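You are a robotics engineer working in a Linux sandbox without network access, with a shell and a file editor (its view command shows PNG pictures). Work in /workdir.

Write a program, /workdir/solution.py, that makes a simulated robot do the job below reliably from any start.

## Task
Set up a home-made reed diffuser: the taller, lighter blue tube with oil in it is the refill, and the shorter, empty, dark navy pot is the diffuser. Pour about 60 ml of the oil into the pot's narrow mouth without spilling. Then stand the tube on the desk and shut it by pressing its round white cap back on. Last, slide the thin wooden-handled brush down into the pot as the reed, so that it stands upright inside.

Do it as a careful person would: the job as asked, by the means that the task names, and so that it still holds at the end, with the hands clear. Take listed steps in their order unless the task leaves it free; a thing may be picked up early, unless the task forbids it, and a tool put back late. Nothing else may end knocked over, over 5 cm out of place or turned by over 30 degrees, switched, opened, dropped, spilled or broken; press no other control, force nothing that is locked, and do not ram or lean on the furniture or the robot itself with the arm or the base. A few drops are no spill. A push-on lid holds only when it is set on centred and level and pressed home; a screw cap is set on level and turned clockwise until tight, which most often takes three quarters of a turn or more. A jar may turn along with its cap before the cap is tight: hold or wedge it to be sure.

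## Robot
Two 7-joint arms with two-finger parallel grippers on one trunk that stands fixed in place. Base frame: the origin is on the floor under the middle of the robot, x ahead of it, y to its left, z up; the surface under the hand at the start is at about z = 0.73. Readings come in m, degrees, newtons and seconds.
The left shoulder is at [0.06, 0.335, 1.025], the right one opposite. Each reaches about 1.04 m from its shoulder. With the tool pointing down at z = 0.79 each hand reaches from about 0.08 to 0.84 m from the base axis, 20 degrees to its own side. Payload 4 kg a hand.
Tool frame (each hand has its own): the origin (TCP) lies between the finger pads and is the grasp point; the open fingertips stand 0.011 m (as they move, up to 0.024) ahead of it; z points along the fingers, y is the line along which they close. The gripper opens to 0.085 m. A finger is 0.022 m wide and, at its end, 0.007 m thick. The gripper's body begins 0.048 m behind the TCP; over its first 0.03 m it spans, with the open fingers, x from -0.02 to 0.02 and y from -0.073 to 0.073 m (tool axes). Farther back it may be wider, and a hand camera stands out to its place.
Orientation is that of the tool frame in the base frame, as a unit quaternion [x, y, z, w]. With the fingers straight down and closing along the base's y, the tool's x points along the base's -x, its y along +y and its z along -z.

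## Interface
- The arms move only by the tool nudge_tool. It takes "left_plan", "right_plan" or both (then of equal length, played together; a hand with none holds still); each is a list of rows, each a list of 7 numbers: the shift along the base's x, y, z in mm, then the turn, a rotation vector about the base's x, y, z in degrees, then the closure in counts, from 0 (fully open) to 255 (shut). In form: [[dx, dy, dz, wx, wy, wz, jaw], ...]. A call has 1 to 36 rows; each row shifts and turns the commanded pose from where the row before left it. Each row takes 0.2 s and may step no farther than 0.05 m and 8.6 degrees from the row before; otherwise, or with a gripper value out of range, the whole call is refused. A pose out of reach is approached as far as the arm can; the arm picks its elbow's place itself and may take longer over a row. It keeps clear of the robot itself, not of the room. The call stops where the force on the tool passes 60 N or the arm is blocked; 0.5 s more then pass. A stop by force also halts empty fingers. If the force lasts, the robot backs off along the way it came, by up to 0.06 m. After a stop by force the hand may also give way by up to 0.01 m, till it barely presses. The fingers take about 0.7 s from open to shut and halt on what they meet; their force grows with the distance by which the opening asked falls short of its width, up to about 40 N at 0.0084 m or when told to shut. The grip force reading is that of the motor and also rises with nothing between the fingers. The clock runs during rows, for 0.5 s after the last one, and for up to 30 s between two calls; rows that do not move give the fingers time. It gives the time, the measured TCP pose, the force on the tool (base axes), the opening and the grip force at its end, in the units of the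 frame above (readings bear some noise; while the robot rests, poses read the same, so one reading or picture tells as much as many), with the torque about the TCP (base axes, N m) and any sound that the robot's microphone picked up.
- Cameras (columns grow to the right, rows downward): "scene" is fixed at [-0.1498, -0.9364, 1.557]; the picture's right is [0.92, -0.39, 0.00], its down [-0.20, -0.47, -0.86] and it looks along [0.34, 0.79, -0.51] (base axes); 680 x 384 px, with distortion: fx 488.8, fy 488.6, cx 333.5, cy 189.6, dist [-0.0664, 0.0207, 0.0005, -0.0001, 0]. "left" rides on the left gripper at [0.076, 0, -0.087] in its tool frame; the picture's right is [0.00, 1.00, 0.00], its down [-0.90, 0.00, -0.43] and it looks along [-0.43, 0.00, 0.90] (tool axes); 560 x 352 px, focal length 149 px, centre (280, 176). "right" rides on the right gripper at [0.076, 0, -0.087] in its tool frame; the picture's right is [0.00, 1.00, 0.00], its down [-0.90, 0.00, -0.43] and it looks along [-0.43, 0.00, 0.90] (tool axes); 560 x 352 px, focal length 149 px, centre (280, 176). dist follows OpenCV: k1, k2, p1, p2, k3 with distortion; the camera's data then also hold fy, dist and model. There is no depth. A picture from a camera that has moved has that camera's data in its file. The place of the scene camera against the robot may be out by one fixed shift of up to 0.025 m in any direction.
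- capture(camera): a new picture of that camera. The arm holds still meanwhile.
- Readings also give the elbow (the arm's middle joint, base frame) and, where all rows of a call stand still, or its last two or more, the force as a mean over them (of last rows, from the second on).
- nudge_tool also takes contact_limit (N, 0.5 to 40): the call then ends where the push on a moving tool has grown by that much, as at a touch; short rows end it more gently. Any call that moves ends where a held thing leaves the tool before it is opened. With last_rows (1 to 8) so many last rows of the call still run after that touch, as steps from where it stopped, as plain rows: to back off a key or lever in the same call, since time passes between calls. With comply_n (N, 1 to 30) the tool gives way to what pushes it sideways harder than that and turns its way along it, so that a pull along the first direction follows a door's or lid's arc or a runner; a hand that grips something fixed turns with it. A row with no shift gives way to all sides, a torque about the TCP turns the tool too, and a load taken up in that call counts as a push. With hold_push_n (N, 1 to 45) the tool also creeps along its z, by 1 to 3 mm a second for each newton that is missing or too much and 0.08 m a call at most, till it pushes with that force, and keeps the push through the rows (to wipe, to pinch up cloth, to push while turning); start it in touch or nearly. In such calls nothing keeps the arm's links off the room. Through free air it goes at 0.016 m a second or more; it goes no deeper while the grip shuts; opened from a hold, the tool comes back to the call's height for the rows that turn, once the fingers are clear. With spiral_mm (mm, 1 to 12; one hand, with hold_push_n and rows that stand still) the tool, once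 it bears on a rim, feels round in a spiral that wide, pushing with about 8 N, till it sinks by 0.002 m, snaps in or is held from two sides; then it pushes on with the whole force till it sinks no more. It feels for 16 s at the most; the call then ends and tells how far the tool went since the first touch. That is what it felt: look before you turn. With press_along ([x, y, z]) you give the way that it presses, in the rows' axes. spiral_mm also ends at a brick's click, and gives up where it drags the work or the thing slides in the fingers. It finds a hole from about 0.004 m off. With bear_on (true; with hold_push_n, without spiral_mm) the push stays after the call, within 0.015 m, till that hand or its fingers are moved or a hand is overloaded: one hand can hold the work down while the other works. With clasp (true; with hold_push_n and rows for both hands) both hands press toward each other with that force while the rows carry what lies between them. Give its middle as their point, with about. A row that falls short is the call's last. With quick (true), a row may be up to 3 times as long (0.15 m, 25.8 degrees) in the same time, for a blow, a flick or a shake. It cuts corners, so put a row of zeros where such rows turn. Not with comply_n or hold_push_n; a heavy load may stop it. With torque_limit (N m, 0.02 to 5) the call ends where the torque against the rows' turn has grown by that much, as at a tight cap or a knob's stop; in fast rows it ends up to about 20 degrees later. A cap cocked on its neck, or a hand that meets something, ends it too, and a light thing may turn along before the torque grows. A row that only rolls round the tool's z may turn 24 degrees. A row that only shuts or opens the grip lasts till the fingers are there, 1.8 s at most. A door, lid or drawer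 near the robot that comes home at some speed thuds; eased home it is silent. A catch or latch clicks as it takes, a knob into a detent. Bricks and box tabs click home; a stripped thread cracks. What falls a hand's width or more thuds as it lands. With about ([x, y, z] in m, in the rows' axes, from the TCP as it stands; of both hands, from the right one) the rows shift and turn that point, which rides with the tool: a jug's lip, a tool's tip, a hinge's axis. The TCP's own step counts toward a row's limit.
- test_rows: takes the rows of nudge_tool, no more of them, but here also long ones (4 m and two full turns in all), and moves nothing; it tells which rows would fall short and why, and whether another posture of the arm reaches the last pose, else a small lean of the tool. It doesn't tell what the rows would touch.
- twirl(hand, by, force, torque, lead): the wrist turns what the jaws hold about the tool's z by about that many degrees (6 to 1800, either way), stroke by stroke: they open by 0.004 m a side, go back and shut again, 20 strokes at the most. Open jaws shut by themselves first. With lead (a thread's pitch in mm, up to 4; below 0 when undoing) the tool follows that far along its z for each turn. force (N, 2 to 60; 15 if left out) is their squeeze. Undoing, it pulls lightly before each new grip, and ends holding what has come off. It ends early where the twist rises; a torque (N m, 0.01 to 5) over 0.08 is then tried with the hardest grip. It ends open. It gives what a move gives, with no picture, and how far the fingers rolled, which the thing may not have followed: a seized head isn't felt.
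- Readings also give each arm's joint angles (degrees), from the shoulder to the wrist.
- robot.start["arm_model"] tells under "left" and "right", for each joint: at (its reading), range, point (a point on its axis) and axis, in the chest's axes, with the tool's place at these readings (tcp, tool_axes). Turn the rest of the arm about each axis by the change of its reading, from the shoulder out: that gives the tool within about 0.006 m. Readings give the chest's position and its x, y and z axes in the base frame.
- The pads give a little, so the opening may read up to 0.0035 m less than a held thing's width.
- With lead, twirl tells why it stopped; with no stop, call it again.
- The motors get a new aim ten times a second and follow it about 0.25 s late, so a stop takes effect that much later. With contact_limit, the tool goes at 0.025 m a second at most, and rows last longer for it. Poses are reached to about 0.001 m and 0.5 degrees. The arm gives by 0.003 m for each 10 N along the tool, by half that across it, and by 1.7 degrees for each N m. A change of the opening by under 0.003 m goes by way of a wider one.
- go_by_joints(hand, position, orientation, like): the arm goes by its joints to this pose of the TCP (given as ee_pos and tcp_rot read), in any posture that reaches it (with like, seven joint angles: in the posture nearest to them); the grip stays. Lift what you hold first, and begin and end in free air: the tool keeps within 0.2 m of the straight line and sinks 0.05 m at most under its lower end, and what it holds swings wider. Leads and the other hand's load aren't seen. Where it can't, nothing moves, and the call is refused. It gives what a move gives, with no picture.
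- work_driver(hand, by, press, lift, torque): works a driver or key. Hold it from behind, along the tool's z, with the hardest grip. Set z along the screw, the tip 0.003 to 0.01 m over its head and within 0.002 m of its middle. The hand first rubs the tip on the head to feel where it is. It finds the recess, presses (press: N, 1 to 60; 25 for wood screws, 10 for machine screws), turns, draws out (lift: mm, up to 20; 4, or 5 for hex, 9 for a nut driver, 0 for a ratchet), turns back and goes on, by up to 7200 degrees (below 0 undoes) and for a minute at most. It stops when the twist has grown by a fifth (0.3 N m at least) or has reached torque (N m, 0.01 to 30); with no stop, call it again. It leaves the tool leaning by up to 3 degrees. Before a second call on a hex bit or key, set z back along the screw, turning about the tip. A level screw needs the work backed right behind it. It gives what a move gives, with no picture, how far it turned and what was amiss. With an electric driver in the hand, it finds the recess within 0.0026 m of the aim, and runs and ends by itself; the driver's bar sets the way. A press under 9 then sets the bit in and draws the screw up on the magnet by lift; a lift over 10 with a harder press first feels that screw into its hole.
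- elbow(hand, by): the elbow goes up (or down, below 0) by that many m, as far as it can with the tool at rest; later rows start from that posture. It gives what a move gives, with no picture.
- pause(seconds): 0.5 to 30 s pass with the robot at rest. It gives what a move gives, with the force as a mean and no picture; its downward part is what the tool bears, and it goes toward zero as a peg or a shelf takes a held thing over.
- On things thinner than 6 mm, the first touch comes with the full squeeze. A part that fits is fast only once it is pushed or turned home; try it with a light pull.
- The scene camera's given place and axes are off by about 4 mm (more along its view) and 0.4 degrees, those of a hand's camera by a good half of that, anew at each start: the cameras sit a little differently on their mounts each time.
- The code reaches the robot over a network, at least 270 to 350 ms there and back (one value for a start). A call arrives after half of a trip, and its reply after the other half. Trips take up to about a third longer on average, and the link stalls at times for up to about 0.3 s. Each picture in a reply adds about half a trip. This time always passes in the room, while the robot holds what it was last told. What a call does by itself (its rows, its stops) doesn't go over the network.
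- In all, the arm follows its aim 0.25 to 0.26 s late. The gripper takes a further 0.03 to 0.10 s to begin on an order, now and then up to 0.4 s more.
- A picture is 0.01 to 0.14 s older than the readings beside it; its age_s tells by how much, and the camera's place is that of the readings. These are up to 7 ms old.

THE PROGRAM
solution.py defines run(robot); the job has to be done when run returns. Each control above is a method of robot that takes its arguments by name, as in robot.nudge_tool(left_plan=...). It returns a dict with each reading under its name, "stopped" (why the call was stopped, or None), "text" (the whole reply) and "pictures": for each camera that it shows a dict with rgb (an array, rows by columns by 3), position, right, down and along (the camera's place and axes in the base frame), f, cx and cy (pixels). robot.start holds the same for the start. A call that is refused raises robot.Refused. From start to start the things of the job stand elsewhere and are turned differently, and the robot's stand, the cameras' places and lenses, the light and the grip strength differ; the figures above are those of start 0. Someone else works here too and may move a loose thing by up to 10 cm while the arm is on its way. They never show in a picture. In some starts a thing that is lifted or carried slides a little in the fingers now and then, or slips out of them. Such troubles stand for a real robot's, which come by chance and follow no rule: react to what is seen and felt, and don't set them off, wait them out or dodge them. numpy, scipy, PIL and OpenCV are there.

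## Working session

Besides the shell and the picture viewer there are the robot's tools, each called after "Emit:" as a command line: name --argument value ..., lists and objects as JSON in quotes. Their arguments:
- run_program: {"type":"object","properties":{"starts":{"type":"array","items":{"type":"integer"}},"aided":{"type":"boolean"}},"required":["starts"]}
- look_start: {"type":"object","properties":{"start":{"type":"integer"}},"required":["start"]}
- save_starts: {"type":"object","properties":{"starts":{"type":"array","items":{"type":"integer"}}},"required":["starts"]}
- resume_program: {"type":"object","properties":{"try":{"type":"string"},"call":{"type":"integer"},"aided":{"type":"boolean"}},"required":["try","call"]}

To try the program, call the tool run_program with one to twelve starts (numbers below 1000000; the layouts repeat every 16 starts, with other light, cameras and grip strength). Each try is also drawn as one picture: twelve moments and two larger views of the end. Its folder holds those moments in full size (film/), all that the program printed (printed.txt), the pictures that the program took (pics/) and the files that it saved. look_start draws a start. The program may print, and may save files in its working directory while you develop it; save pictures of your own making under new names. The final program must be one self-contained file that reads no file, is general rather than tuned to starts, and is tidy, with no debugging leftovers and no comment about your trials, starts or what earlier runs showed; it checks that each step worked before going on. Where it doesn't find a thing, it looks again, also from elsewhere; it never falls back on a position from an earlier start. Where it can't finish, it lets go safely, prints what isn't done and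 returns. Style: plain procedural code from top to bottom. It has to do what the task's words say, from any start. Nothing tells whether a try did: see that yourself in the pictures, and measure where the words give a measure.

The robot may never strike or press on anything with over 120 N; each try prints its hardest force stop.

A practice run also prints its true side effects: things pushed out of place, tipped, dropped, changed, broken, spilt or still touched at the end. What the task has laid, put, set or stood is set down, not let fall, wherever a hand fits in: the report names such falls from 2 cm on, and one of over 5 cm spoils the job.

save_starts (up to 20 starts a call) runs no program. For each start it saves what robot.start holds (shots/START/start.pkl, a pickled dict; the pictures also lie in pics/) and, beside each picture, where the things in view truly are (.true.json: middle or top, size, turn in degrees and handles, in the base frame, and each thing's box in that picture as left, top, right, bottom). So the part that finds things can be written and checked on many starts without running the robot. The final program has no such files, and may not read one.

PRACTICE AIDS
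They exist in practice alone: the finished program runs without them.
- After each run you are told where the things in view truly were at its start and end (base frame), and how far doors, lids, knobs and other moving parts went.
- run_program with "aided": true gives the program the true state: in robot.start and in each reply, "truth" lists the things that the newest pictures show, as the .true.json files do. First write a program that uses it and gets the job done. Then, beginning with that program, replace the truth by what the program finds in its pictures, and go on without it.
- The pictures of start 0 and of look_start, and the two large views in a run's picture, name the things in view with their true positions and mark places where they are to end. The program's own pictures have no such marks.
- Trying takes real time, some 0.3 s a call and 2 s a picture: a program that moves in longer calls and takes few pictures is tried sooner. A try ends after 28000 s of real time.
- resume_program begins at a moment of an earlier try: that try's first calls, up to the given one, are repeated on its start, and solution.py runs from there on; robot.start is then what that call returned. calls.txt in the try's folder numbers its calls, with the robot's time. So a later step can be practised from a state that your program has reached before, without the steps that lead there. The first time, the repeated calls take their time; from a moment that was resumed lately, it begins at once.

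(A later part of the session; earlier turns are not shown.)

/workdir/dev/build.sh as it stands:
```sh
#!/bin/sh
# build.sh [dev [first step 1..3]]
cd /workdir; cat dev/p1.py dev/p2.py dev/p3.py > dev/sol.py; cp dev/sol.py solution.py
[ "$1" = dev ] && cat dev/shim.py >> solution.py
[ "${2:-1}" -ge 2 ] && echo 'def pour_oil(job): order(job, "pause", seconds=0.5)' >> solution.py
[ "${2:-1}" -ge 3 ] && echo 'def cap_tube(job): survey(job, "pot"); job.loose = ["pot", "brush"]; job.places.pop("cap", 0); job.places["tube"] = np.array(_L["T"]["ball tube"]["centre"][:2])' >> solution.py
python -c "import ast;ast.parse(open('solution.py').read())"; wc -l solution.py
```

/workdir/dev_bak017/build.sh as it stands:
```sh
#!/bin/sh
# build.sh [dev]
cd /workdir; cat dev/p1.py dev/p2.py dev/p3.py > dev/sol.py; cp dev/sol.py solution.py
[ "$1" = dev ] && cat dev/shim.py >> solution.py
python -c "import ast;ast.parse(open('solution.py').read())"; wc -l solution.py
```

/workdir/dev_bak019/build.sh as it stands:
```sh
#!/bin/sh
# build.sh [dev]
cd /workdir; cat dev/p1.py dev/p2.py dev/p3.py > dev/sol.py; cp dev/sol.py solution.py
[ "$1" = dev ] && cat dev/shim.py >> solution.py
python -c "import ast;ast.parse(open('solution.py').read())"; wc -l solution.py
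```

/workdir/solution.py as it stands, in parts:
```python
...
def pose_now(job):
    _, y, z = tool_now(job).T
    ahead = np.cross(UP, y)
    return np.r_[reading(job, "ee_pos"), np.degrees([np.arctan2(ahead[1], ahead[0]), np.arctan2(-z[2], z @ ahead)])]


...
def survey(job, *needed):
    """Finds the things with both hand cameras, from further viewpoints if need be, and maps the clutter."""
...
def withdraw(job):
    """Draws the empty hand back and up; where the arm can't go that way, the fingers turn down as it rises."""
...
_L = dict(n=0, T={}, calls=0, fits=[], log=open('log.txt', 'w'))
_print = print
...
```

```bash
cd /workdir; sed -n 1,330p dev/p3.py
```

```text
# ---------------------------------------------------------------- taking hold and letting go

def approach(grasp):
    """The poses that lead to a grasp: high up, above all things, just short of it, and the grasp."""
    short = shifted(grasp, -0.055 * tool_axes(grasp)[:, 2])
    return [np.r_[above(short, HIGH), grasp[3], max(grasp[4], 60)], at_height(short, CLEAR), short, grasp]


def squeezing(job):
    """Whether something keeps the fingers from closing as far as asked."""
    return reading(job, "grip_width") > OPEN * (1 - job.jaw[job.hand] / 255) + 0.0015


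def take(job, name, point):
    """Shuts the fingers on a thing whose outline has its origin at point, and notes how it lies in them."""
    for opening in SQUEEZES[name]:
        set_jaw(job, opening)
        if squeezing(job):
            break
    here = pose_now(job)
    offset = (point - here[:3]) @ tool_now(job)
    job.load = SimpleNamespace(name=name, rests=[(point, here[3])], first=(offset, here[4]), offset=offset,
                               pitch=here[4])
    if not holding(job):
        raise Trouble(f"the fingers missed the {name}")


def holding(job):
    least, most = WIDTHS[job.load.name]
    return squeezing(job) and least < reading(job, "grip_width") < most


def load_axes(job):
    """The held thing's own ahead, left and up, in the tool frame."""
    return tool_axes(np.array([0, 0, 0, 0, job.load.pitch])).T


def load_place(job):
    return reading(job, "ee_pos") + tool_now(job) @ job.load.offset


def measure_load(job, pic):
    """Measures how the held thing lies in the fingers now, as it may slide. Tells whether it was made out.

    The load's offset is where its outline is in the tool frame; its pitch is that of the tool at which it
    is level as it was on the desk.
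    """
    load = job.load
    fit = {"tube": fit_held_tube, "cap": fit_held_cap, "brush": fit_held_brush}[load.name]
    values, support = fit(pic, load_place(job), pic.tool @ load_axes(job))
    if support < (0.7 if load.name == "cap" else 0.6):
        return False
    load.offset = load.offset + load_axes(job) @ values[:3]
    load.pitch -= values[3]
    return True


def check_load(job):
    """Makes sure that the thing is still held well. Returns the picture."""
    load = job.load
    if not holding(job):
        raise Trouble(f"the {load.name} is not in the fingers")
    pic = look(job)
    made_out = measure_load(job, pic)
    slip = np.linalg.norm(load.offset - load.first[0]), abs(load.pitch - load.first[1])
    if not made_out or np.any(np.greater(slip, PLAY[load.name])):
        raise Trouble(f"the {load.name} has slipped in the fingers")
    return pic


def lower_load(job, place, heading):
    """Brings the held thing over a place and lowers it gently onto the desk.

    The tube is kept upright. With the cap or the brush, the hand comes down as it took them and presses them flat.
    """
    load, here = job.load, pose_now(job)
    offset, pitch = (load.offset, load.pitch) if load.name == "tube" else load.first
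    force, slack = (3, 0.004) if load.name == "tube" else (8, 0.015)
    rest = pose_for(place, heading, pitch, offset)
    lift = TURNING if here[4] < pitch - 45 else LIFT[load.name]
    over = shifted(rest, (lift if np.linalg.norm((place - load_place(job))[:2]) > 0.01 else 0.006) * UP)
    over[2] = max(over[2], here[2] + 0.004)
    move(job, at_height(here, over[2] - DESK), speed=0.06)
    move(job, over, speed=0.08)
    touched = over[2] > rest[2] + 0.015 and feel(job, shifted(rest, 0.012 * UP), 0.025, force)
    touched = touched or feel(job, shifted(rest, -0.015 * UP), 0.008, force)
    measure_load(job, look(job))
    if not touched or load_place(job)[2] > place[2] + slack:
        raise Trouble(f"the {load.name} did not get down to the desk")


def rest_below(job):
    """The resting place straight below the held thing, and the hand's heading."""
    return np.r_[load_place(job)[:2], job.load.rests[0][0][2]], pose_now(job)[3]


def put_down(job):
    """Sets the held thing down at the first of its resting places that it gets to, or else straight below.

    A tube that has slid down to the desk is stood right there.
    """
    load = job.load
    if load.name == "tube" and load_place(job)[2] < rest_below(job)[0][2] + 0.004:
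        load.rests.insert(0, rest_below(job))
    for rest in load.rests:
        try:
            lower_load(job, *rest)
            return
        except Trouble:
            if not holding(job):
                raise
    lower_load(job, *rest_below(job))


def let_go(job):
    name, job.load = job.load.name, None
    set_jaw(job, OPENING[name])


def withdraw(job):
    """Draws the empty hand back and up; where the arm can't go that way, the fingers turn down as it rises."""
    here = pose_now(job)
    if here[2] < DESK + CLEAR - 0.01:
        glide(job, [approach(here)[2]], 0.05, 25)
    for pitch in (here[4], 75, 90):
        here = np.r_[pose_now(job)[:4], pitch]
        high = np.r_[above(here, HIGH), here[3], max(pitch, 60)]
        glide(job, [at_height(here, max(here[2] - DESK, CLEAR)), high], 0.12, 25)
        if shortfall(job, high)[2] < 0.05:
            break
    set_jaw(job, OPEN)


# ---------------------------------------------------------------- pouring

def tilt_for(kept):
    """The tilt at which the tube can keep just so many ml."""
    tilts, bore = np.arange(0, 90, 0.1), BORE["tube"]
    across = span(bore, bore / 100)
    depths = HEIGHT["tube"] - FLOOR - np.outer(np.tan(np.radians(tilts)), bore - across)
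    volumes = np.maximum(depths, 0) @ (2 * np.sqrt(np.abs(bore ** 2 - across ** 2))) * bore / 100 * 1e6
    return np.interp(-kept, -volumes, tilts)


def pouring_pose(mouth, heading, tilt, load, back=0.004):
    """The pose that holds the tilted tube with its lip low over the pot, so far back from the mouth's middle."""
    angle, ahead = np.radians(tilt), level(heading)
    height = max(0.009 + 0.022 / max(np.tan(angle), 0.7), CARRY + HEIGHT["tube"] * np.cos(angle) - HEIGHT["pot"])
    rim = mouth + height * UP - back * ahead - RADIUS["tube"] * (np.cos(angle) * ahead - np.sin(angle) * UP)
    return pose_for(rim, heading, load.pitch + tilt, load.offset)


def carrying_pose(place, heading, load):
    return pose_for(above(place, CARRY + HEIGHT["tube"]), heading, load.pitch, load.offset)


def beside(pot, heading):
    """Where the tube is tilted and righted."""
    return above(pot, 0) - 0.1 * level(heading)


def tube_grasp(place, heading):
    return pose_for(above(place, HEIGHT["tube"] - TUBE_GRIP), heading, TUBE_PITCH)


def place_for_tube(job):
    """A bare spot near the tube's own that leaves the hand room at the other things."""
    tube = above(job.places["tube"], 0)
    spots = tube + grid(span(0.1, 0.01), span(0.1, 0.01), [0])
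    costs = np.linalg.norm(spots - tube, axis=1) ** 2 * np.where(bare_share(job, spots) < 1, 1000, 0.1)
    costs += 0.003 * (1 - bare_share(job, spots, radius=0.07))
    for name in job.places.keys() & {"pot", "cap"}:
        costs += np.maximum(0.14 - np.linalg.norm(spots[:, :2] - job.places[name], axis=1), 0) ** 2
    if "brush" in job.places:
        grasp, balls = brush_grasp(job.places["brush"], 100), hand_balls(OPENING["brush"])
        centres = grasp[:3] + balls[:, :3] @ tool_axes(grasp).T
        rooms = [(distances(centres, [(x, y, RADIUS["cap"], 0.15)]) - balls[:, 3]).min() for x, y, _ in spots]
        costs += 3 * np.maximum(0.035 - np.array(rooms), 0) ** 2
    return spots[costs.argmin()]


def ways_to_pour(job, spot):
    """The ways to take the tube from the side, pour from it and stand it on the spot."""
    pot, axis = job.places["pot"], tool_axes(np.array([0, 0, 0, 0, TUBE_PITCH]))[2]
    load = SimpleNamespace(offset=TUBE_GRIP * axis, pitch=TUBE_PITCH)
    loaded = np.vstack([hand_balls(0.05), [(*((TUBE_GRIP - depth) * axis), RADIUS["tube"])
                                           for depth in np.linspace(0, HEIGHT["tube"] - 0.02, 5)]])
    for heading in span(135, 15):
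        reach, leave = approach(tube_grasp(job.places["tube"], heading)), approach(tube_grasp(spot, heading))
        cost = sum(crowding(job, path, hand_balls(OPEN), {"tube"}) for path in (reach, leave))
        for toward in heading + span(90, 22.5):
            carry = [carrying_pose(place, turn, load) for place, turn
                     in ((job.places["tube"], heading), (beside(pot, toward), toward), (spot, heading))]
            tip = [carry[1], *(pouring_pose(above(pot, HEIGHT["pot"]), toward, tilt, load) for tilt in (38, 78))]
            yield SimpleNamespace(
                path=[*reach, *tip, *carry[1:], *leave[:1:-1]], heading=heading, toward=toward,
                cost=cost + crowding(job, carry, loaded, {"tube"}) + crowding(job, tip, loaded, {"tube", "pot"})
                + 4 * (1 - bare_share(job, np.linspace(spot, beside(pot, toward), 5)).mean()))


def carry_tube(job, place, heading):
    """Carries the tube upright in short legs; after each, sees that it is still held and the pot has stayed."""
    start, end = np.r_[load_place(job)[:2], pose_now(job)[3]], np.r_[place[:2], heading]
    end[2] = start[2] + (heading - start[2] + 180) % 360 - 180
    for station in np.linspace(start, end, int(np.linalg.norm((end - start)[:2]) / 0.08) + 2)[1:]:
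        creep(job, carrying_pose(station, station[2], job.load))
        pic = check_load(job)
        mouth = project(pic, above(job.places["pot"], HEIGHT["pot"] - 0.01) + 0.6 * RADIUS["pot"] * spokes(12))
        lip = project(pic, load_place(job) + RADIUS["tube"] * level_axes(pic)[:, 0])
        in_view = np.all((mouth > 0) & (mouth < [2 * pic.centre[0], lip[1]]))
        if in_view and pixels(pic.dark, mouth).mean() < 0.4:
            raise Trouble("the pot is not where it was")


def oil_in_tube(job, pic):
    return measure_oil(pic, "tube", load_place(job), pic.tool @ load_axes(job))


def tilt_now(job):
    return pose_now(job)[4] - job.load.pitch


def tilt_tube(job, mouth, heading, tilt, seconds, **lip):
    """Tilts the tube about its lip, which stays over the pot."""
    tilts = np.linspace(tilt_now(job), tilt, 6)
    move(job, *(pouring_pose(mouth, heading, tilt, job.load, **lip) for tilt in tilts[1:]),
         speed=0.025, turning=max(np.ptp(tilts) / seconds, 0.8))


def tip_out(job, heading):
    """Tilts the tube by stages until it can hold only what it is to keep, and rights it again.

    Returns how many ml have gone over by now, by the tilt and by the levels in the pot and in the tube.
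    """
    mouth, dry = above(job.places["pot"], HEIGHT["pot"]), tilt_for(job.oil) - 8
    try:
        move(job, pouring_pose(mouth, heading, dry - 8, job.load, back=0.052), speed=0.04, turning=10)
        mouth = measure_top(check_load(job), "pot", mouth)
        move(job, pouring_pose(mouth, heading, dry, job.load), speed=0.03, turning=8)
        check_load(job)
        for tilt in tilt_for(job.oil + np.array([1 / 3, 2 / 3, 0.9, 1, 1, 1]) * (job.keep - job.oil)):
            if tilt_now(job) < tilt - 0.5:
                tilt_tube(job, mouth, heading, tilt, 5)
                mouth = measure_top(check_load(job), "pot", mouth)
        order(job, "pause", seconds=3)
        tilt_tube(job, mouth, heading, dry + 12, 2.5, back=0.016)
        order(job, "pause", seconds=2)
        pic = look(job)
    finally:
        if tilt_now(job) > dry + 2:
            tilt_tube(job, mouth, heading, dry, 2, back=0.012)
        move(job, carrying_pose(beside(mouth, heading), heading, job.load), speed=0.04, turning=12)
    in_pot = measure_oil(pic, "pot", measure_top(pic, "pot", mouth), level_axes(pic))
    in_tube = oil_in_tube(job, check_load(job))
    if in_pot is None and in_tube is None:
        raise Trouble("the oil could not be made out")
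    amounts = [job.oil - job.keep - CLING, in_pot, None if in_tube is None else job.oil - in_tube]
    return np.median([amount for amount in amounts if amount is not None])


def pour_oil(job):
    survey(job, "tube", "pot")
    if job.oil is None:
        job.spot = place_for_tube(job)
    way = set_out(job, list(ways_to_pour(job, job.spot)))
    move(job, way.path[1])
    look_again(job, "tube")
    rim = above(job.places["tube"], HEIGHT["tube"])
    for stage in (2, 3):
        creep(job, approach(tube_grasp(rim, way.heading))[stage])
        rim = measure_top(look(job), "tube", rim)
    take(job, "tube", rim)
    pic = check_load(job)
    job.load.rests.insert(0, (np.r_[job.spot[:2], load_place(job)[2]], way.heading))
    if job.oil is None:
        job.oil = oil_in_tube(job, pic)
        if job.oil is None:
            raise Trouble("the oil could not be made out")
        job.keep = job.oil - DOSE - CLING
    move(job, shifted(pose_now(job), CARRY * UP), speed=0.04)
    check_load(job)
    for _ in range(3):
        if job.poured < DOSE - 4:
            carry_tube(job, beside(job.places["pot"], way.toward), way.toward)
            job.poured = tip_out(job, way.toward)
            job.keep = max(job.keep - (DOSE - job.poured), job.oil - DOSE - 12)
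    if job.poured < DOSE - 8:
        raise Trouble("too little oil has come out")
    carry_tube(job, job.spot, way.heading)
    put_down(job)
    let_go(job)


# ---------------------------------------------------------------- capping

def cap_grasp(cap, heading, pitch, height=0.012):
    return pose_for(above(cap, height), heading, pitch, (0, 0, 0.013))


def camera_over(place, heading, pitch=90, height=CLEAR):
    """The pose, fingers down, from which the camera looks down on a place."""
    return pose_for(above(place, height), heading, pitch, (0.076, 0, 0))


def ways_to_cap(job):
    """The ways to take the cap from above and set it on the tube."""
    tube = job.places["tube"]
    for heading, pitch in grid(np.arange(-180, 180, 15), [90, 75, 60]):
        reach = approach(cap_grasp(job.places["cap"], heading, pitch))
        press = approach(shifted(cap_grasp(tube, heading, pitch), (HEIGHT["tube"] - CAP_SEAT) * UP))
        yield SimpleNamespace(
            path=[*reach, reach[1], camera_over(tube, heading), *press[2:]], heading=heading, pitch=pitch,
            cost=crowding(job, reach, hand_balls(OPENING["cap"]), {"cap"}) + (90 - pitch) / 10
            + crowding(job, press, hand_balls(OPENING["cap"]), {"cap", "tube"}))


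def ways_to_turn(job):
    """The ways to rock the hand to and fro over the cap."""
    cap = job.places["cap"]
    for heading in np.arange(-180, 180, 15):
        path = [*approach(cap_grasp(cap, heading, 90)), *(cap_grasp(cap, heading, pitch) for pitch in (40, 85, 130))]
        yield SimpleNamespace(path=path, heading=heading, pitch=90,
                              cost=crowding(job, path, hand_balls(OPENING["cap"]), {"cap"}))


def reach_cap(job, way):
    """Brings the open fingers round the cap. Returns the middle of its upper face."""
    set_jaw(job, OPENING["cap"])
```

```bash
cd /workdir; sed -n 331,620p dev/p3.py; cat dev/shim.py
```

```text
    move(job, way.path[1])
    job.views.append(look_again(job, "cap"))
    top = above(job.places["cap"], HEIGHT["cap"])
    creep(job, *approach(cap_grasp(top, way.heading, way.pitch))[2:])
    return top


def turn_cap_over(job):
    """Turns the cap over by two quarter turns, standing it on its edge in between."""
    way = set_out(job, list(ways_to_turn(job)))
    place = reach_cap(job, way)
    for start, end in ((0.015, RADIUS["cap"]), (RADIUS["cap"], 0.015)):
        creep(job, cap_grasp(place, way.heading, 85, start), cap_grasp(place, way.heading, 40, start))
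        set_jaw(job, 0)
        try:
            move(job, *(cap_grasp(place, way.heading, pitch, 0.04) for pitch in (40, 85, 130)), speed=0.04)
            feel(job, cap_grasp(place, way.heading, 130, end - 0.004), 0.008)
        finally:
            set_jaw(job, OPENING["cap"])
        place = place - 0.008 * level(way.heading)
    creep(job, cap_grasp(place, way.heading, 90, 0.04))


def seat_cap(job, rim, heading):
    """Lowers the cap, centred and level, until it sinks over the rim; if it lands on the rim, tries next to it."""
    load = job.load
    for shift in [np.zeros(3), np.zeros(3), *(0.0018 * spokes(6))]:
        move(job, pose_for(rim + shift + (HEIGHT["cap"] + 0.014) * UP, heading, load.pitch, load.offset), speed=0.05)
        check_load(job)
        on_rim = pose_for(rim + shift + HEIGHT["cap"] * UP, heading, load.pitch, load.offset)
        for height, gain in ((0.009, 1), (0.006, 1 / 2), (0.003, 1 / 3)):
            move(job, shifted(pose_now(job), shortfall(job, on_rim) * [gain, gain, 1] + height * UP), speed=0.02)
        below = shifted(pose_now(job), (shortfall(job, on_rim)[2] - CAP_SEAT - 0.006) * UP)
        if (feel(job, below, 0.004) and shortfall(job, on_rim)[2] > CAP_SEAT / 2) or "snap" in job.heard:
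            return
        move(job, shifted(pose_now(job), 0.012 * UP), speed=0.02)
    raise Trouble("the cap does not go onto the tube")


def press_cap(job, rim, heading):
    """Presses on the middle of the seated cap with the shut fingertips."""
    top = pose_for(rim + (HEIGHT["cap"] - CAP_SEAT) * UP, heading, 90, (0, 0, 0.024))
    move(job, shifted(pose_now(job), 0.025 * UP), shifted(top, 0.014 * UP), speed=0.04)
    set_jaw(job, 0)
    if not feel(job, shifted(top, -0.01 * UP), 0.006):
        raise Trouble("the cap is not on the tube")
    order(job, "nudge_tool", **{f"{job.hand}_plan": [[0] * 6 + [job.jaw[job.hand]]] * 12}, hold_push_n=30)
    move(job, shifted(top, 0.025 * UP), speed=0.03)


def tug_cap(job, cap, grasp):
    """Takes the cap again and lifts it a little: it is fast if the tube's weight hangs on it."""
    set_jaw(job, OPENING["cap"])
    creep(job, shifted(grasp, 0.025 * UP), grasp)
    set_jaw(job, 0)
    job.load = cap
    move(job, shifted(grasp, 0.005 * UP), speed=0.01)
    order(job, "pause", seconds=3)
    if reading(job, "mean force")[2] > -0.7:
        raise Trouble("the cap does not hold")
    feel(job, shifted(grasp, -0.005 * UP), 0.006)
    let_go(job)


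def cap_tube(job):
    survey(job, "cap", "tube")
    way = set_out(job, list(ways_to_cap(job)))
    top = reach_cap(job, way)
    if not any(shows_print(pic, top) for pic in job.views):
        withdraw(job)
        turn_cap_over(job)
        raise Trouble("the cap lay upside down and had to be turned over")
    grasp = pose_now(job)
    take(job, "cap", top)
    move(job, shifted(grasp, 0.03 * UP), speed=0.04)
    check_load(job)
    move(job, *approach(grasp)[2:0:-1])
    move(job, camera_over(job.places["tube"], way.heading))
    rim = measure_top(check_load(job), "tube", above(job.places["tube"], HEIGHT["tube"]))
    job.heard = ""
    seat_cap(job, rim, way.heading)
    cap, grasp = job.load, pose_now(job)
    let_go(job)
    press_cap(job, rim, way.heading)
    if "snap" not in job.heard:
        tug_cap(job, cap, grasp)
    job.loose = ["pot", "brush"]
    del job.places["cap"]


# ---------------------------------------------------------------- the reed

def brush_grasp(brush, pitch, station=BRUSH_GRIP, turn=0):
    """A grasp so far from the brush's middle; unless it is turned round, with the camera over the bristles."""
    return pose_for(above(brush, BRUSH_AXIS) + station * level(brush[2]), brush[2] + turn, pitch, (0, 0, 0.021))


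def reed_pose(tip, heading, lean, load):
    """The pose that holds the brush with the tip of its handle at a point, leaning toward the hand."""
    axis = np.cos(np.radians(lean)) * UP - np.sin(np.radians(lean)) * level(heading)
    return pose_for(tip + BRUSH_HALF * axis, heading, load.pitch - 90 - lean, load.offset)


def ways_to_reed(job):
    """The ways to take the brush from above, turn it upright and lower it into the pot."""
    brush, pot = job.places["brush"], job.places["pot"]
    for pitch in (90, 95, 100, 105, 110):
        reach = approach(brush_grasp(brush, pitch))
        load = SimpleNamespace(offset=(above(brush, BRUSH_AXIS) - reach[-1][:3]) @ tool_axes(reach[-1]), pitch=pitch)
        cost = crowding(job, reach, hand_balls(OPENING["brush"]), {"brush"}) + ((pitch - 104) / 5) ** 2
        for heading in span(135, 15):
            leave = approach(reed_pose(above(pot, FLOOR), heading, REED_LEAN, load))
            lower = [at_height(leave[-1], TURNING), *leave[::-1]]
            beneath = np.linspace(above(brush, 0), above(pot, 0) - 0.15 * level(heading), 6)
            carry = [at_height(reach[2], OVERHEAD), camera_over(pot, heading, pitch, OVERHEAD)]
            yield SimpleNamespace(
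                path=[*reach, *carry, *lower], heading=heading, grip=(pitch,),
                cost=cost + crowding(job, lower, hand_balls(OPEN), {"brush", "pot"})
                + 3 * (1 - bare_share(job, beneath[1:]).mean()))


def tightness(job, brush):
    """A cost that grows as the hand lacks room to take the brush at its ferrule."""
    return crowding(job, approach(brush_grasp(brush, 95)), hand_balls(OPENING["brush"]), {"brush"})


def place_for_brush(job):
    """A bare place near the brush's own where the hand has room to take it."""
    changes = grid(span(0.18, 0.03), span(0.18, 0.03), span(90, 45))
    places = job.places["brush"] + changes
    spots = above(places, 0) + span(0.09, 0.03)[:, None, None] * level(places[:, 2])
    costs = np.linalg.norm(changes * [5, 5, 0.005], axis=1) - 100 * bare_share(job, spots, "brush", 0.045).mean(0)
    return places[np.argmin(costs + [3 * tightness(job, place) for place in places])]


def ways_to_free(job, aim):
    """The ways to take the brush anywhere along its length, best not where it was tried before, and lay it down."""
    for grip in grid([45, 60, 75, 90, 105], span(0.075, 0.025), [0, 180]):
        pitch, station, _ = grip
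        reach, leave = (approach(brush_grasp(place, *grip)) for place in (job.places["brush"], aim))
        cost = sum(crowding(job, path, hand_balls(OPENING["brush"]), {"brush"}) for path in (reach, leave))
        yield SimpleNamespace(
            path=[*reach, reach[0], *leave], grip=grip,
            cost=cost + abs(pitch - 90) / 20 + 70 * abs(station - BRUSH_GRIP) + 4 * job.stations.count(station))


def take_brush(job, way):
    """Feels for the desk with a finger on either side of the brush, and takes it."""
    set_jaw(job, OPENING["brush"])
    move(job, way.path[1])
    look_again(job, "brush")
    creep(job, approach(brush_grasp(job.places["brush"], *way.grip))[2])
    look_again(job, "brush")
    grasp = brush_grasp(job.places["brush"], *way.grip)
    creep(job, shifted(grasp, 0.012 * UP))
    if not feel(job, shifted(grasp, -0.01 * UP), speed=0.006):
        raise Trouble("the fingers did not meet the desk beside the brush")
    grasp[2] = pose_now(job)[2] + 0.002
    move(job, grasp, speed=0.01)
    take(job, "brush", above(job.places["brush"], BRUSH_AXIS))


def free_brush(job):
    """Moves a brush that lies too near other things to where there is room to take it properly."""
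    aim = place_for_brush(job)
    way = set_out(job, list(ways_to_free(job, aim)))
    job.stations.append(way.grip[1])
    take_brush(job, way)
    job.load.rests.insert(0, (above(aim, BRUSH_AXIS), way.path[-1][3]))
    get_clear(job)


def check_handle(job):
    """Makes sure that the brush is held well and does not droop, which would shorten its handle in the picture."""
    pic = check_load(job)
    droop = np.radians(max(5, 107 - job.load.pitch)) * (BRUSH_HALF + BRUSH_GRIP)
    tips = grid([-BRUSH_HALF], span(0.012, 0.002), [-droop])
    if sample(pic, pic.wood, load_place(job) + tips @ (pic.tool @ load_axes(job)).T).max() < 0.5:
        raise Trouble("the brush droops in the fingers")


def measure_droop(job):
    """Notes and returns how far the upright brush has turned in the fingers, by its tip against the pot's far wall."""
    load, pic = job.load, check_load(job)
    droops = np.arange(0, 10, 0.5)
    angles, sides = grid(np.radians(droops), span(0.008, 0.002)).T
    length = BRUSH_HALF + BRUSH_GRIP
    tips = np.c_[BRUSH_GRIP - length * np.cos(angles), sides, -length * np.sin(angles)]
    blue = sample(pic, pic.blue, load_place(job) + tips @ (pic.tool @ load_axes(job)).T)
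    droop = droops[blue.reshape(len(droops), -1).min(1) > 0.5].max(initial=0)
    load.offset = load.offset - BRUSH_GRIP * np.radians(droop) * load_axes(job)[:, 2]
    load.pitch += droop
    return droop


def check_entry(pic, mouth, heading):
    """Makes sure that the held handle shows in the pot's mouth and is hidden by its near wall."""
    opening = mouth + np.vstack([0.006 * spokes(6), 0.014 * spokes(12)])
    wall = mouth - RADIUS["pot"] * level(heading) - np.linspace(0.01, 0.03, 5)[:, None] * UP
    if sample(pic, pic.wood, opening).mean() < 0.1 or sample(pic, pic.warmth, wall).mean() > -0.02:
        raise Trouble("the brush has missed the pot")


def lower_reed(job, mouth, heading):
    """Turns the brush upright, slides it into the pot, and stands it on the floor, leaning toward the rim."""
    load, entry = job.load, mouth + 0.02 * UP - 0.006 * level(heading)
    move(job, at_height(pose_now(job), TURNING - 0.05), at_height(reed_pose(entry, heading, 0, load), TURNING))
    check_load(job)
    creep(job, reed_pose(entry, heading, 0, load))
    while measure_droop(job) > 3:
        creep(job, reed_pose(entry, heading, 0, load))
    creep(job, *(reed_pose(entry - depth * UP, heading, 0, load) for depth in (0, 0.06)))
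    foot = above(mouth, FLOOR) - 0.011 * level(heading)
    inside = [reed_pose(above(entry, FLOOR + 0.025), heading, 0, load),
              reed_pose(foot + 0.012 * UP, heading, REED_LEAN, load)]
    if not (glide(job, inside, 0.02, 12, contact_limit=1) or feel(job, shifted(inside[1], -0.024 * UP), 0.006, 1)):
        raise Trouble("the brush did not meet the pot's floor")
    check_entry(look(job), mouth, heading)


def insert_brush(job):
    survey(job, "brush", "pot")
    if tightness(job, job.places["brush"]) > 12:
        free_brush(job)
        survey(job, "brush", "pot")
    way = set_out(job, list(ways_to_reed(job)))
    take_brush(job, way)
    grasp = pose_now(job)
    move(job, shifted(grasp, 0.03 * UP), speed=0.04)
    check_handle(job)
    short = approach(grasp)[2]
    move(job, short, at_height(short, OVERHEAD))
    move(job, camera_over(job.places["pot"], way.heading, job.load.pitch, OVERHEAD))
    mouth = measure_top(check_load(job), "pot", above(job.places["pot"], HEIGHT["pot"]))
    lower_reed(job, mouth, way.heading)
    let_go(job)


def stand_reed(job):
    attempt(job, insert_brush, "bringing the brush to the pot")
    get_clear(job)
    survey(job, "pot")
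    if not reed_stands(job.views, job.places["pot"]) or search(job.views, "brush")[1] > 0.85:
        raise Trouble("the brush does not stand in the pot")


# ---------------------------------------------------------------- the job

def attempt(job, action, title):
    """Carries out the action and tells whether it worked."""
    try:
        action(job)
    except (Trouble, job.robot.Refused) as trouble:
        print(f"While {title}: {trouble}.")
        return False
    return True


def get_clear(job):
    """Sets down what is still held, lets go and withdraws, as far as each of these works."""
    if job.load and holding(job):
        measure_load(job, look(job))
        attempt(job, put_down, "getting clear")
    if job.load:
        attempt(job, let_go, "getting clear")
    attempt(job, withdraw, "getting clear")


def run(robot):
    job = SimpleNamespace(robot=robot, now=robot.start, arms=robot.start["arm_model"], hand="right", heard="",
                          jaw={"left": 0, "right": 0}, loose=["tube", "pot", "cap", "brush"], places={},
                          views=[], clutter=None, load=None, spot=None, oil=None, keep=None, poured=0,
                          stations=[])
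    steps = [(pour_oil, "pouring the oil and standing the tube on the desk"), (cap_tube, "capping the tube"),
             (stand_reed, "standing the brush in the pot")]
    for index, (step, title) in enumerate(steps):
        for _ in range(ATTEMPTS):
            done = attempt(job, step, title)
            get_clear(job)
            if done:
                break
        else:
            print("Not done:", "; ".join(title for _, title in steps[index:]))
            return
    if not tube_stands(job.views, job.places["tube"]):
        print("Not done: the tube no longer stands where it was put")


# ======== development logging only
import pickle as _pk, time as _tm
np.set_printoptions(precision=1, suppress=True, linewidth=200)
_L = dict(n=0, T={}, calls=0, fits=[], log=open('log.txt', 'w'))
_print = print
def _log(*a): _print(*a, file=_L['log'], flush=True)
def print(*a):
    _log('!!!!', *a); _print(*a); _L.setdefault('said', []).append(a)
    if _L['said'].count(a) >= 3 and 'sli' not in a[0] and 'does not stand' not in a[0] and 'left the tool' not in a[0]: raise SystemError('same trouble thrice')
class _Robot:
    def __init__(s, r): s.r = r; s.start = r.start; s.Refused = r.Refused
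    def __getattr__(s, k):
        def call(**a):
            r = getattr(s.r, k)(**a); _L['calls'] += 1
            if k == 'capture':
                _L['raw'] = r['pictures']; _L['T'] = {t['name']: t for t in r.get('truth') or [] if 'centre' in t}
            elif k == 'test_rows': _log('   test_rows', r['text'][:300])
            else:
                j = _L['job']; old = j.now; j.now = r; p = pose_now(j); h = j.hand; j.now = old
                _log('  c%d t%.0f %s %s' % (_L['calls'], r['time_s'], k[:5], h[0]), np.r_[p[:3]*1000, p[3:]], 'w%.1f' % (r[h+'_grip_width']*1000), 'F', r.get(h+'_mean force', r[h+'_wrist_force']),
                     'q', [round(v) for v in r[h+'_joint angles']], r.get('heard') or '', ('STOP ' + r['stopped'][:90]) if r['stopped'] else '')
            return r
        return call
def _wrap(name, after):
    f = globals()[name]
    def g(*a, **k):
        if a and hasattr(a[0], 'robot'): _L['job'] = a[0]
        t = _tm.process_time(); r = f(*a, **k); after(r, _tm.process_time() - t, *a); return r
    globals()[name] = g
_N = {'tube': 'ball tube', 'pot': 'brush pot', 'cap': 'ball tube cap', 'brush': 'dusting brush'}
def _true(n):
    t = _L['T'].get(_N[n]); return '' if not t else 'TRUE %s tilt %s' % (t['centre'], t.get('tilt'))
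def _look(r, t, job):
    _L['n'] += 1; r.n = _L['n']; r.tcp = reading(job, 'ee_pos')
    _pk.dump(dict(pictures=_L['raw'], truth=list(_L['T'].values()), now={k: v for k, v in job.now.items() if k != 'pictures'}, hand=job.hand), open('s%d.pkl' % r.n, 'wb'))
    _log('  pic', r.n)
    for n in ('pot', 'tube'):
        if _L['T'].get(_N[n], {}).get('tilt', 0) > 0 and not (job.load and job.load.name == n): _log('  TILTED', n, _true(n))
def _fit(r, t, pic, outline, origin, axes, leeway, *a):
    _L['fits'].append((pic.n, outline, origin, axes, leeway, r)); _pk.dump(_L['fits'], open('fits.pkl', 'wb'))
    _log('     fit%d pic%d' % (len(_L['fits']) - 1, pic.n), r[0]*[1000, 1000, 1000, 1], 'sup %.2f cpu %.1f' % (r[1], t))
_wrap('order', lambda *a: None); _wrap('look', _look); _wrap('fit_outline', _fit)
_wrap('search', lambda r, t, pics, n, *a: _log('     search', n, r[0][:2]*1000, r[0][2:], '%.2f' % r[1], _true(n)))
_wrap('measure_top', lambda r, t, pic, n, *a: _log('     top', n, r*1000, _true(n)))
_wrap('measure_oil', lambda r, t, pic, n, *a: _log('     OIL', n, r))
_wrap('measure_load', lambda ok, t, j, r: _log('     load' if ok else '     NOFIT', j.load.name, j.load.offset*1000, 'pitch %.1f slid %.1f tilt %.1f' % (j.load.pitch, np.linalg.norm(j.load.offset - j.load.first[0])*1000, pose_now(j)[4] - j.load.pitch), 'at', (r.tcp + r.tool @ j.load.offset)*1000, _true(j.load.name)))
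_wrap('fit_held_brush', lambda r, t, *a: _log('     ferrule %.1f sup %.2f' % (r[0][0]*1000, r[1])))
_wrap('ranked', lambda r, t, *a: [_log('  WAY %.2f (room %.2f)' % (c, w.cost), h, q, {k: np.round(v, 3).tolist() for k, v in vars(w).items() if k not in ('path', 'cost')}, 'cpu %.1f' % t) for c, h, q, w in r[:2]])
_wrap('reed_scores', lambda r, t, *a: _log('     reed %.2f' % r.max(), r.argmax()))
_wrap('measure_droop', lambda r, t, j: _log('     DROOP', j.load.pitch - j.load.first[1]))
_wrap('tip_out', lambda r, t, *a: _log('     OIL est %.1f' % r))
_run = run
def run(robot): _run(_Robot(robot))
```

```bash
cd /workdir; dev/build.sh dev; cat >> solution.py <<'EOF'
def _run(robot):
    job = SimpleNamespace(robot=robot, now=robot.start, arms=None, hand="left", heard="",
                          jaw={"left": 30, "right": 0}, loose=["tube", "pot", "cap", "brush"], places={},
                          views=[], clutter=None, load=None, spot=None, oil=None, keep=None, poured=0, stations=[])
    _L['job'] = job
    _print(pose_now(job))
    withdraw(job)
    _print(pose_now(job))
    survey(job, "pot")
    _print(job.places)
EOF
sed -n 118,126p runs/044_start92/calls.txt | cut -c1-200
```

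```text
1355 solution.py
118 301.8 s nudge_tool
119 303.8 s nudge_tool
120 308.4 s nudge_tool
121 308.8 s capture
122 311.1 s nudge_tool
123 312.4 s nudge_tool
124 313.7 s nudge_tool
125 315.3 s nudge_tool
126 322.0 s go_by_joints
```

Emit:
resume_program --try "044_start92" --call 122 --aided true

```text
start 92: the program ran to its end; ended at 336 s after 12 calls; force stops 0; side effects: none; picture: runs/047_start92/film.png
truly, at the start (base frame, m): ball tube middle [0.495, -0.145, 0.797], turned -85.0 degrees; brush pot middle [0.364, -0.116, 0.785], turned -39.0 degrees; dusting brush middle [0.4, -0.272, 0.734], turned -180.0 degrees; brush pot top [0.364, -0.116, 0.736], turned -39.0 degrees; plastic tub middle [0.817, -0.038, 0.956], turned 180.0 degrees; table tennis ball middle [0.598, -0.12, 0.754], turned -112.0 degrees; sponge middle [0.545, 0.08, 0.746]; table tennis ball middle [0.65, -0.115, 0.754], turned 151.0 degrees; wooden riser middle [0.817, -0.038, 0.809], turned 180.0 degrees; table tennis ball middle [0.57, -0.165, 0.754], turned -15.0 degrees; table tennis ball middle [0.64, -0.175, 0.754], turned 82.0 degrees; ball tray middle [0.61, -0.18, 0.746], turned 180.0 degrees; table tennis ball middle [0.585, -0.23, 0.754], turned 179.0 degrees; cracked ball middle [0.646, -0.247, 0.751], turned -83.0 degrees; mug middle [0.57, 0.25, 0.777], turned -140.0 degrees; ball tube cap middle [0.35, -0.2, 0.741], turned 180.0 degrees
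truly, at the end (base frame, m): ball tube middle [0.494, -0.07, 0.797], turned -83.0 degrees; brush pot middle [0.364, -0.116, 0.785], turned -39.0 degrees; dusting brush middle [0.4, -0.272, 0.734], turned -180.0 degrees; brush pot top [0.364, -0.116, 0.736], turned -39.0 degrees; mug middle [0.57, 0.25, 0.777], turned -140.0 degrees; table tennis ball middle [0.585, -0.23, 0.754], turned 179.0 degrees; cracked ball middle [0.646, -0.247, 0.751], turned -83.0 degrees; table tennis ball middle [0.57, -0.165, 0.754], turned -15.0 degrees; usb stick middle [0.586, -0.375, 0.734], turned -110.0 degrees; table tennis ball middle [0.64, -0.175, 0.754], turned 82.0 degrees; ball tray middle [0.61, -0.18, 0.746], turned 180.0 degrees; table tennis ball middle [0.598, -0.12, 0.754], turned -112.0 degrees; table tennis ball middle [0.65, -0.115, 0.754], turned 151.0 degrees; plastic tub middle [0.817, -0.038, 0.956], turned 180.0 degrees; ball tube cap middle [0.358, -0.199, 0.741], turned -172.0 degrees; sponge middle [0.545, 0.08, 0.746]
[ 0.3 -0.2  0.8 15.  43.2]
[ 0.3 -0.2  1.1 14.7 75.1]
{'tube': array([ 0.5, -0.1]), 'pot': array([ 0.4, -0.1]), 'cap': array([ 0.4, -0.2]), 'brush': array([ 0.4, -0.3, 89.2])}
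```

```bash
cd /workdir; dev/build.sh; awk 'length>120' solution.py; cp solution.py dev/final_v5.py; python -m pyflakes solution.py 2>&1 | head
```

```text
1300 solution.py
python3.13: No module named pyflakes
```

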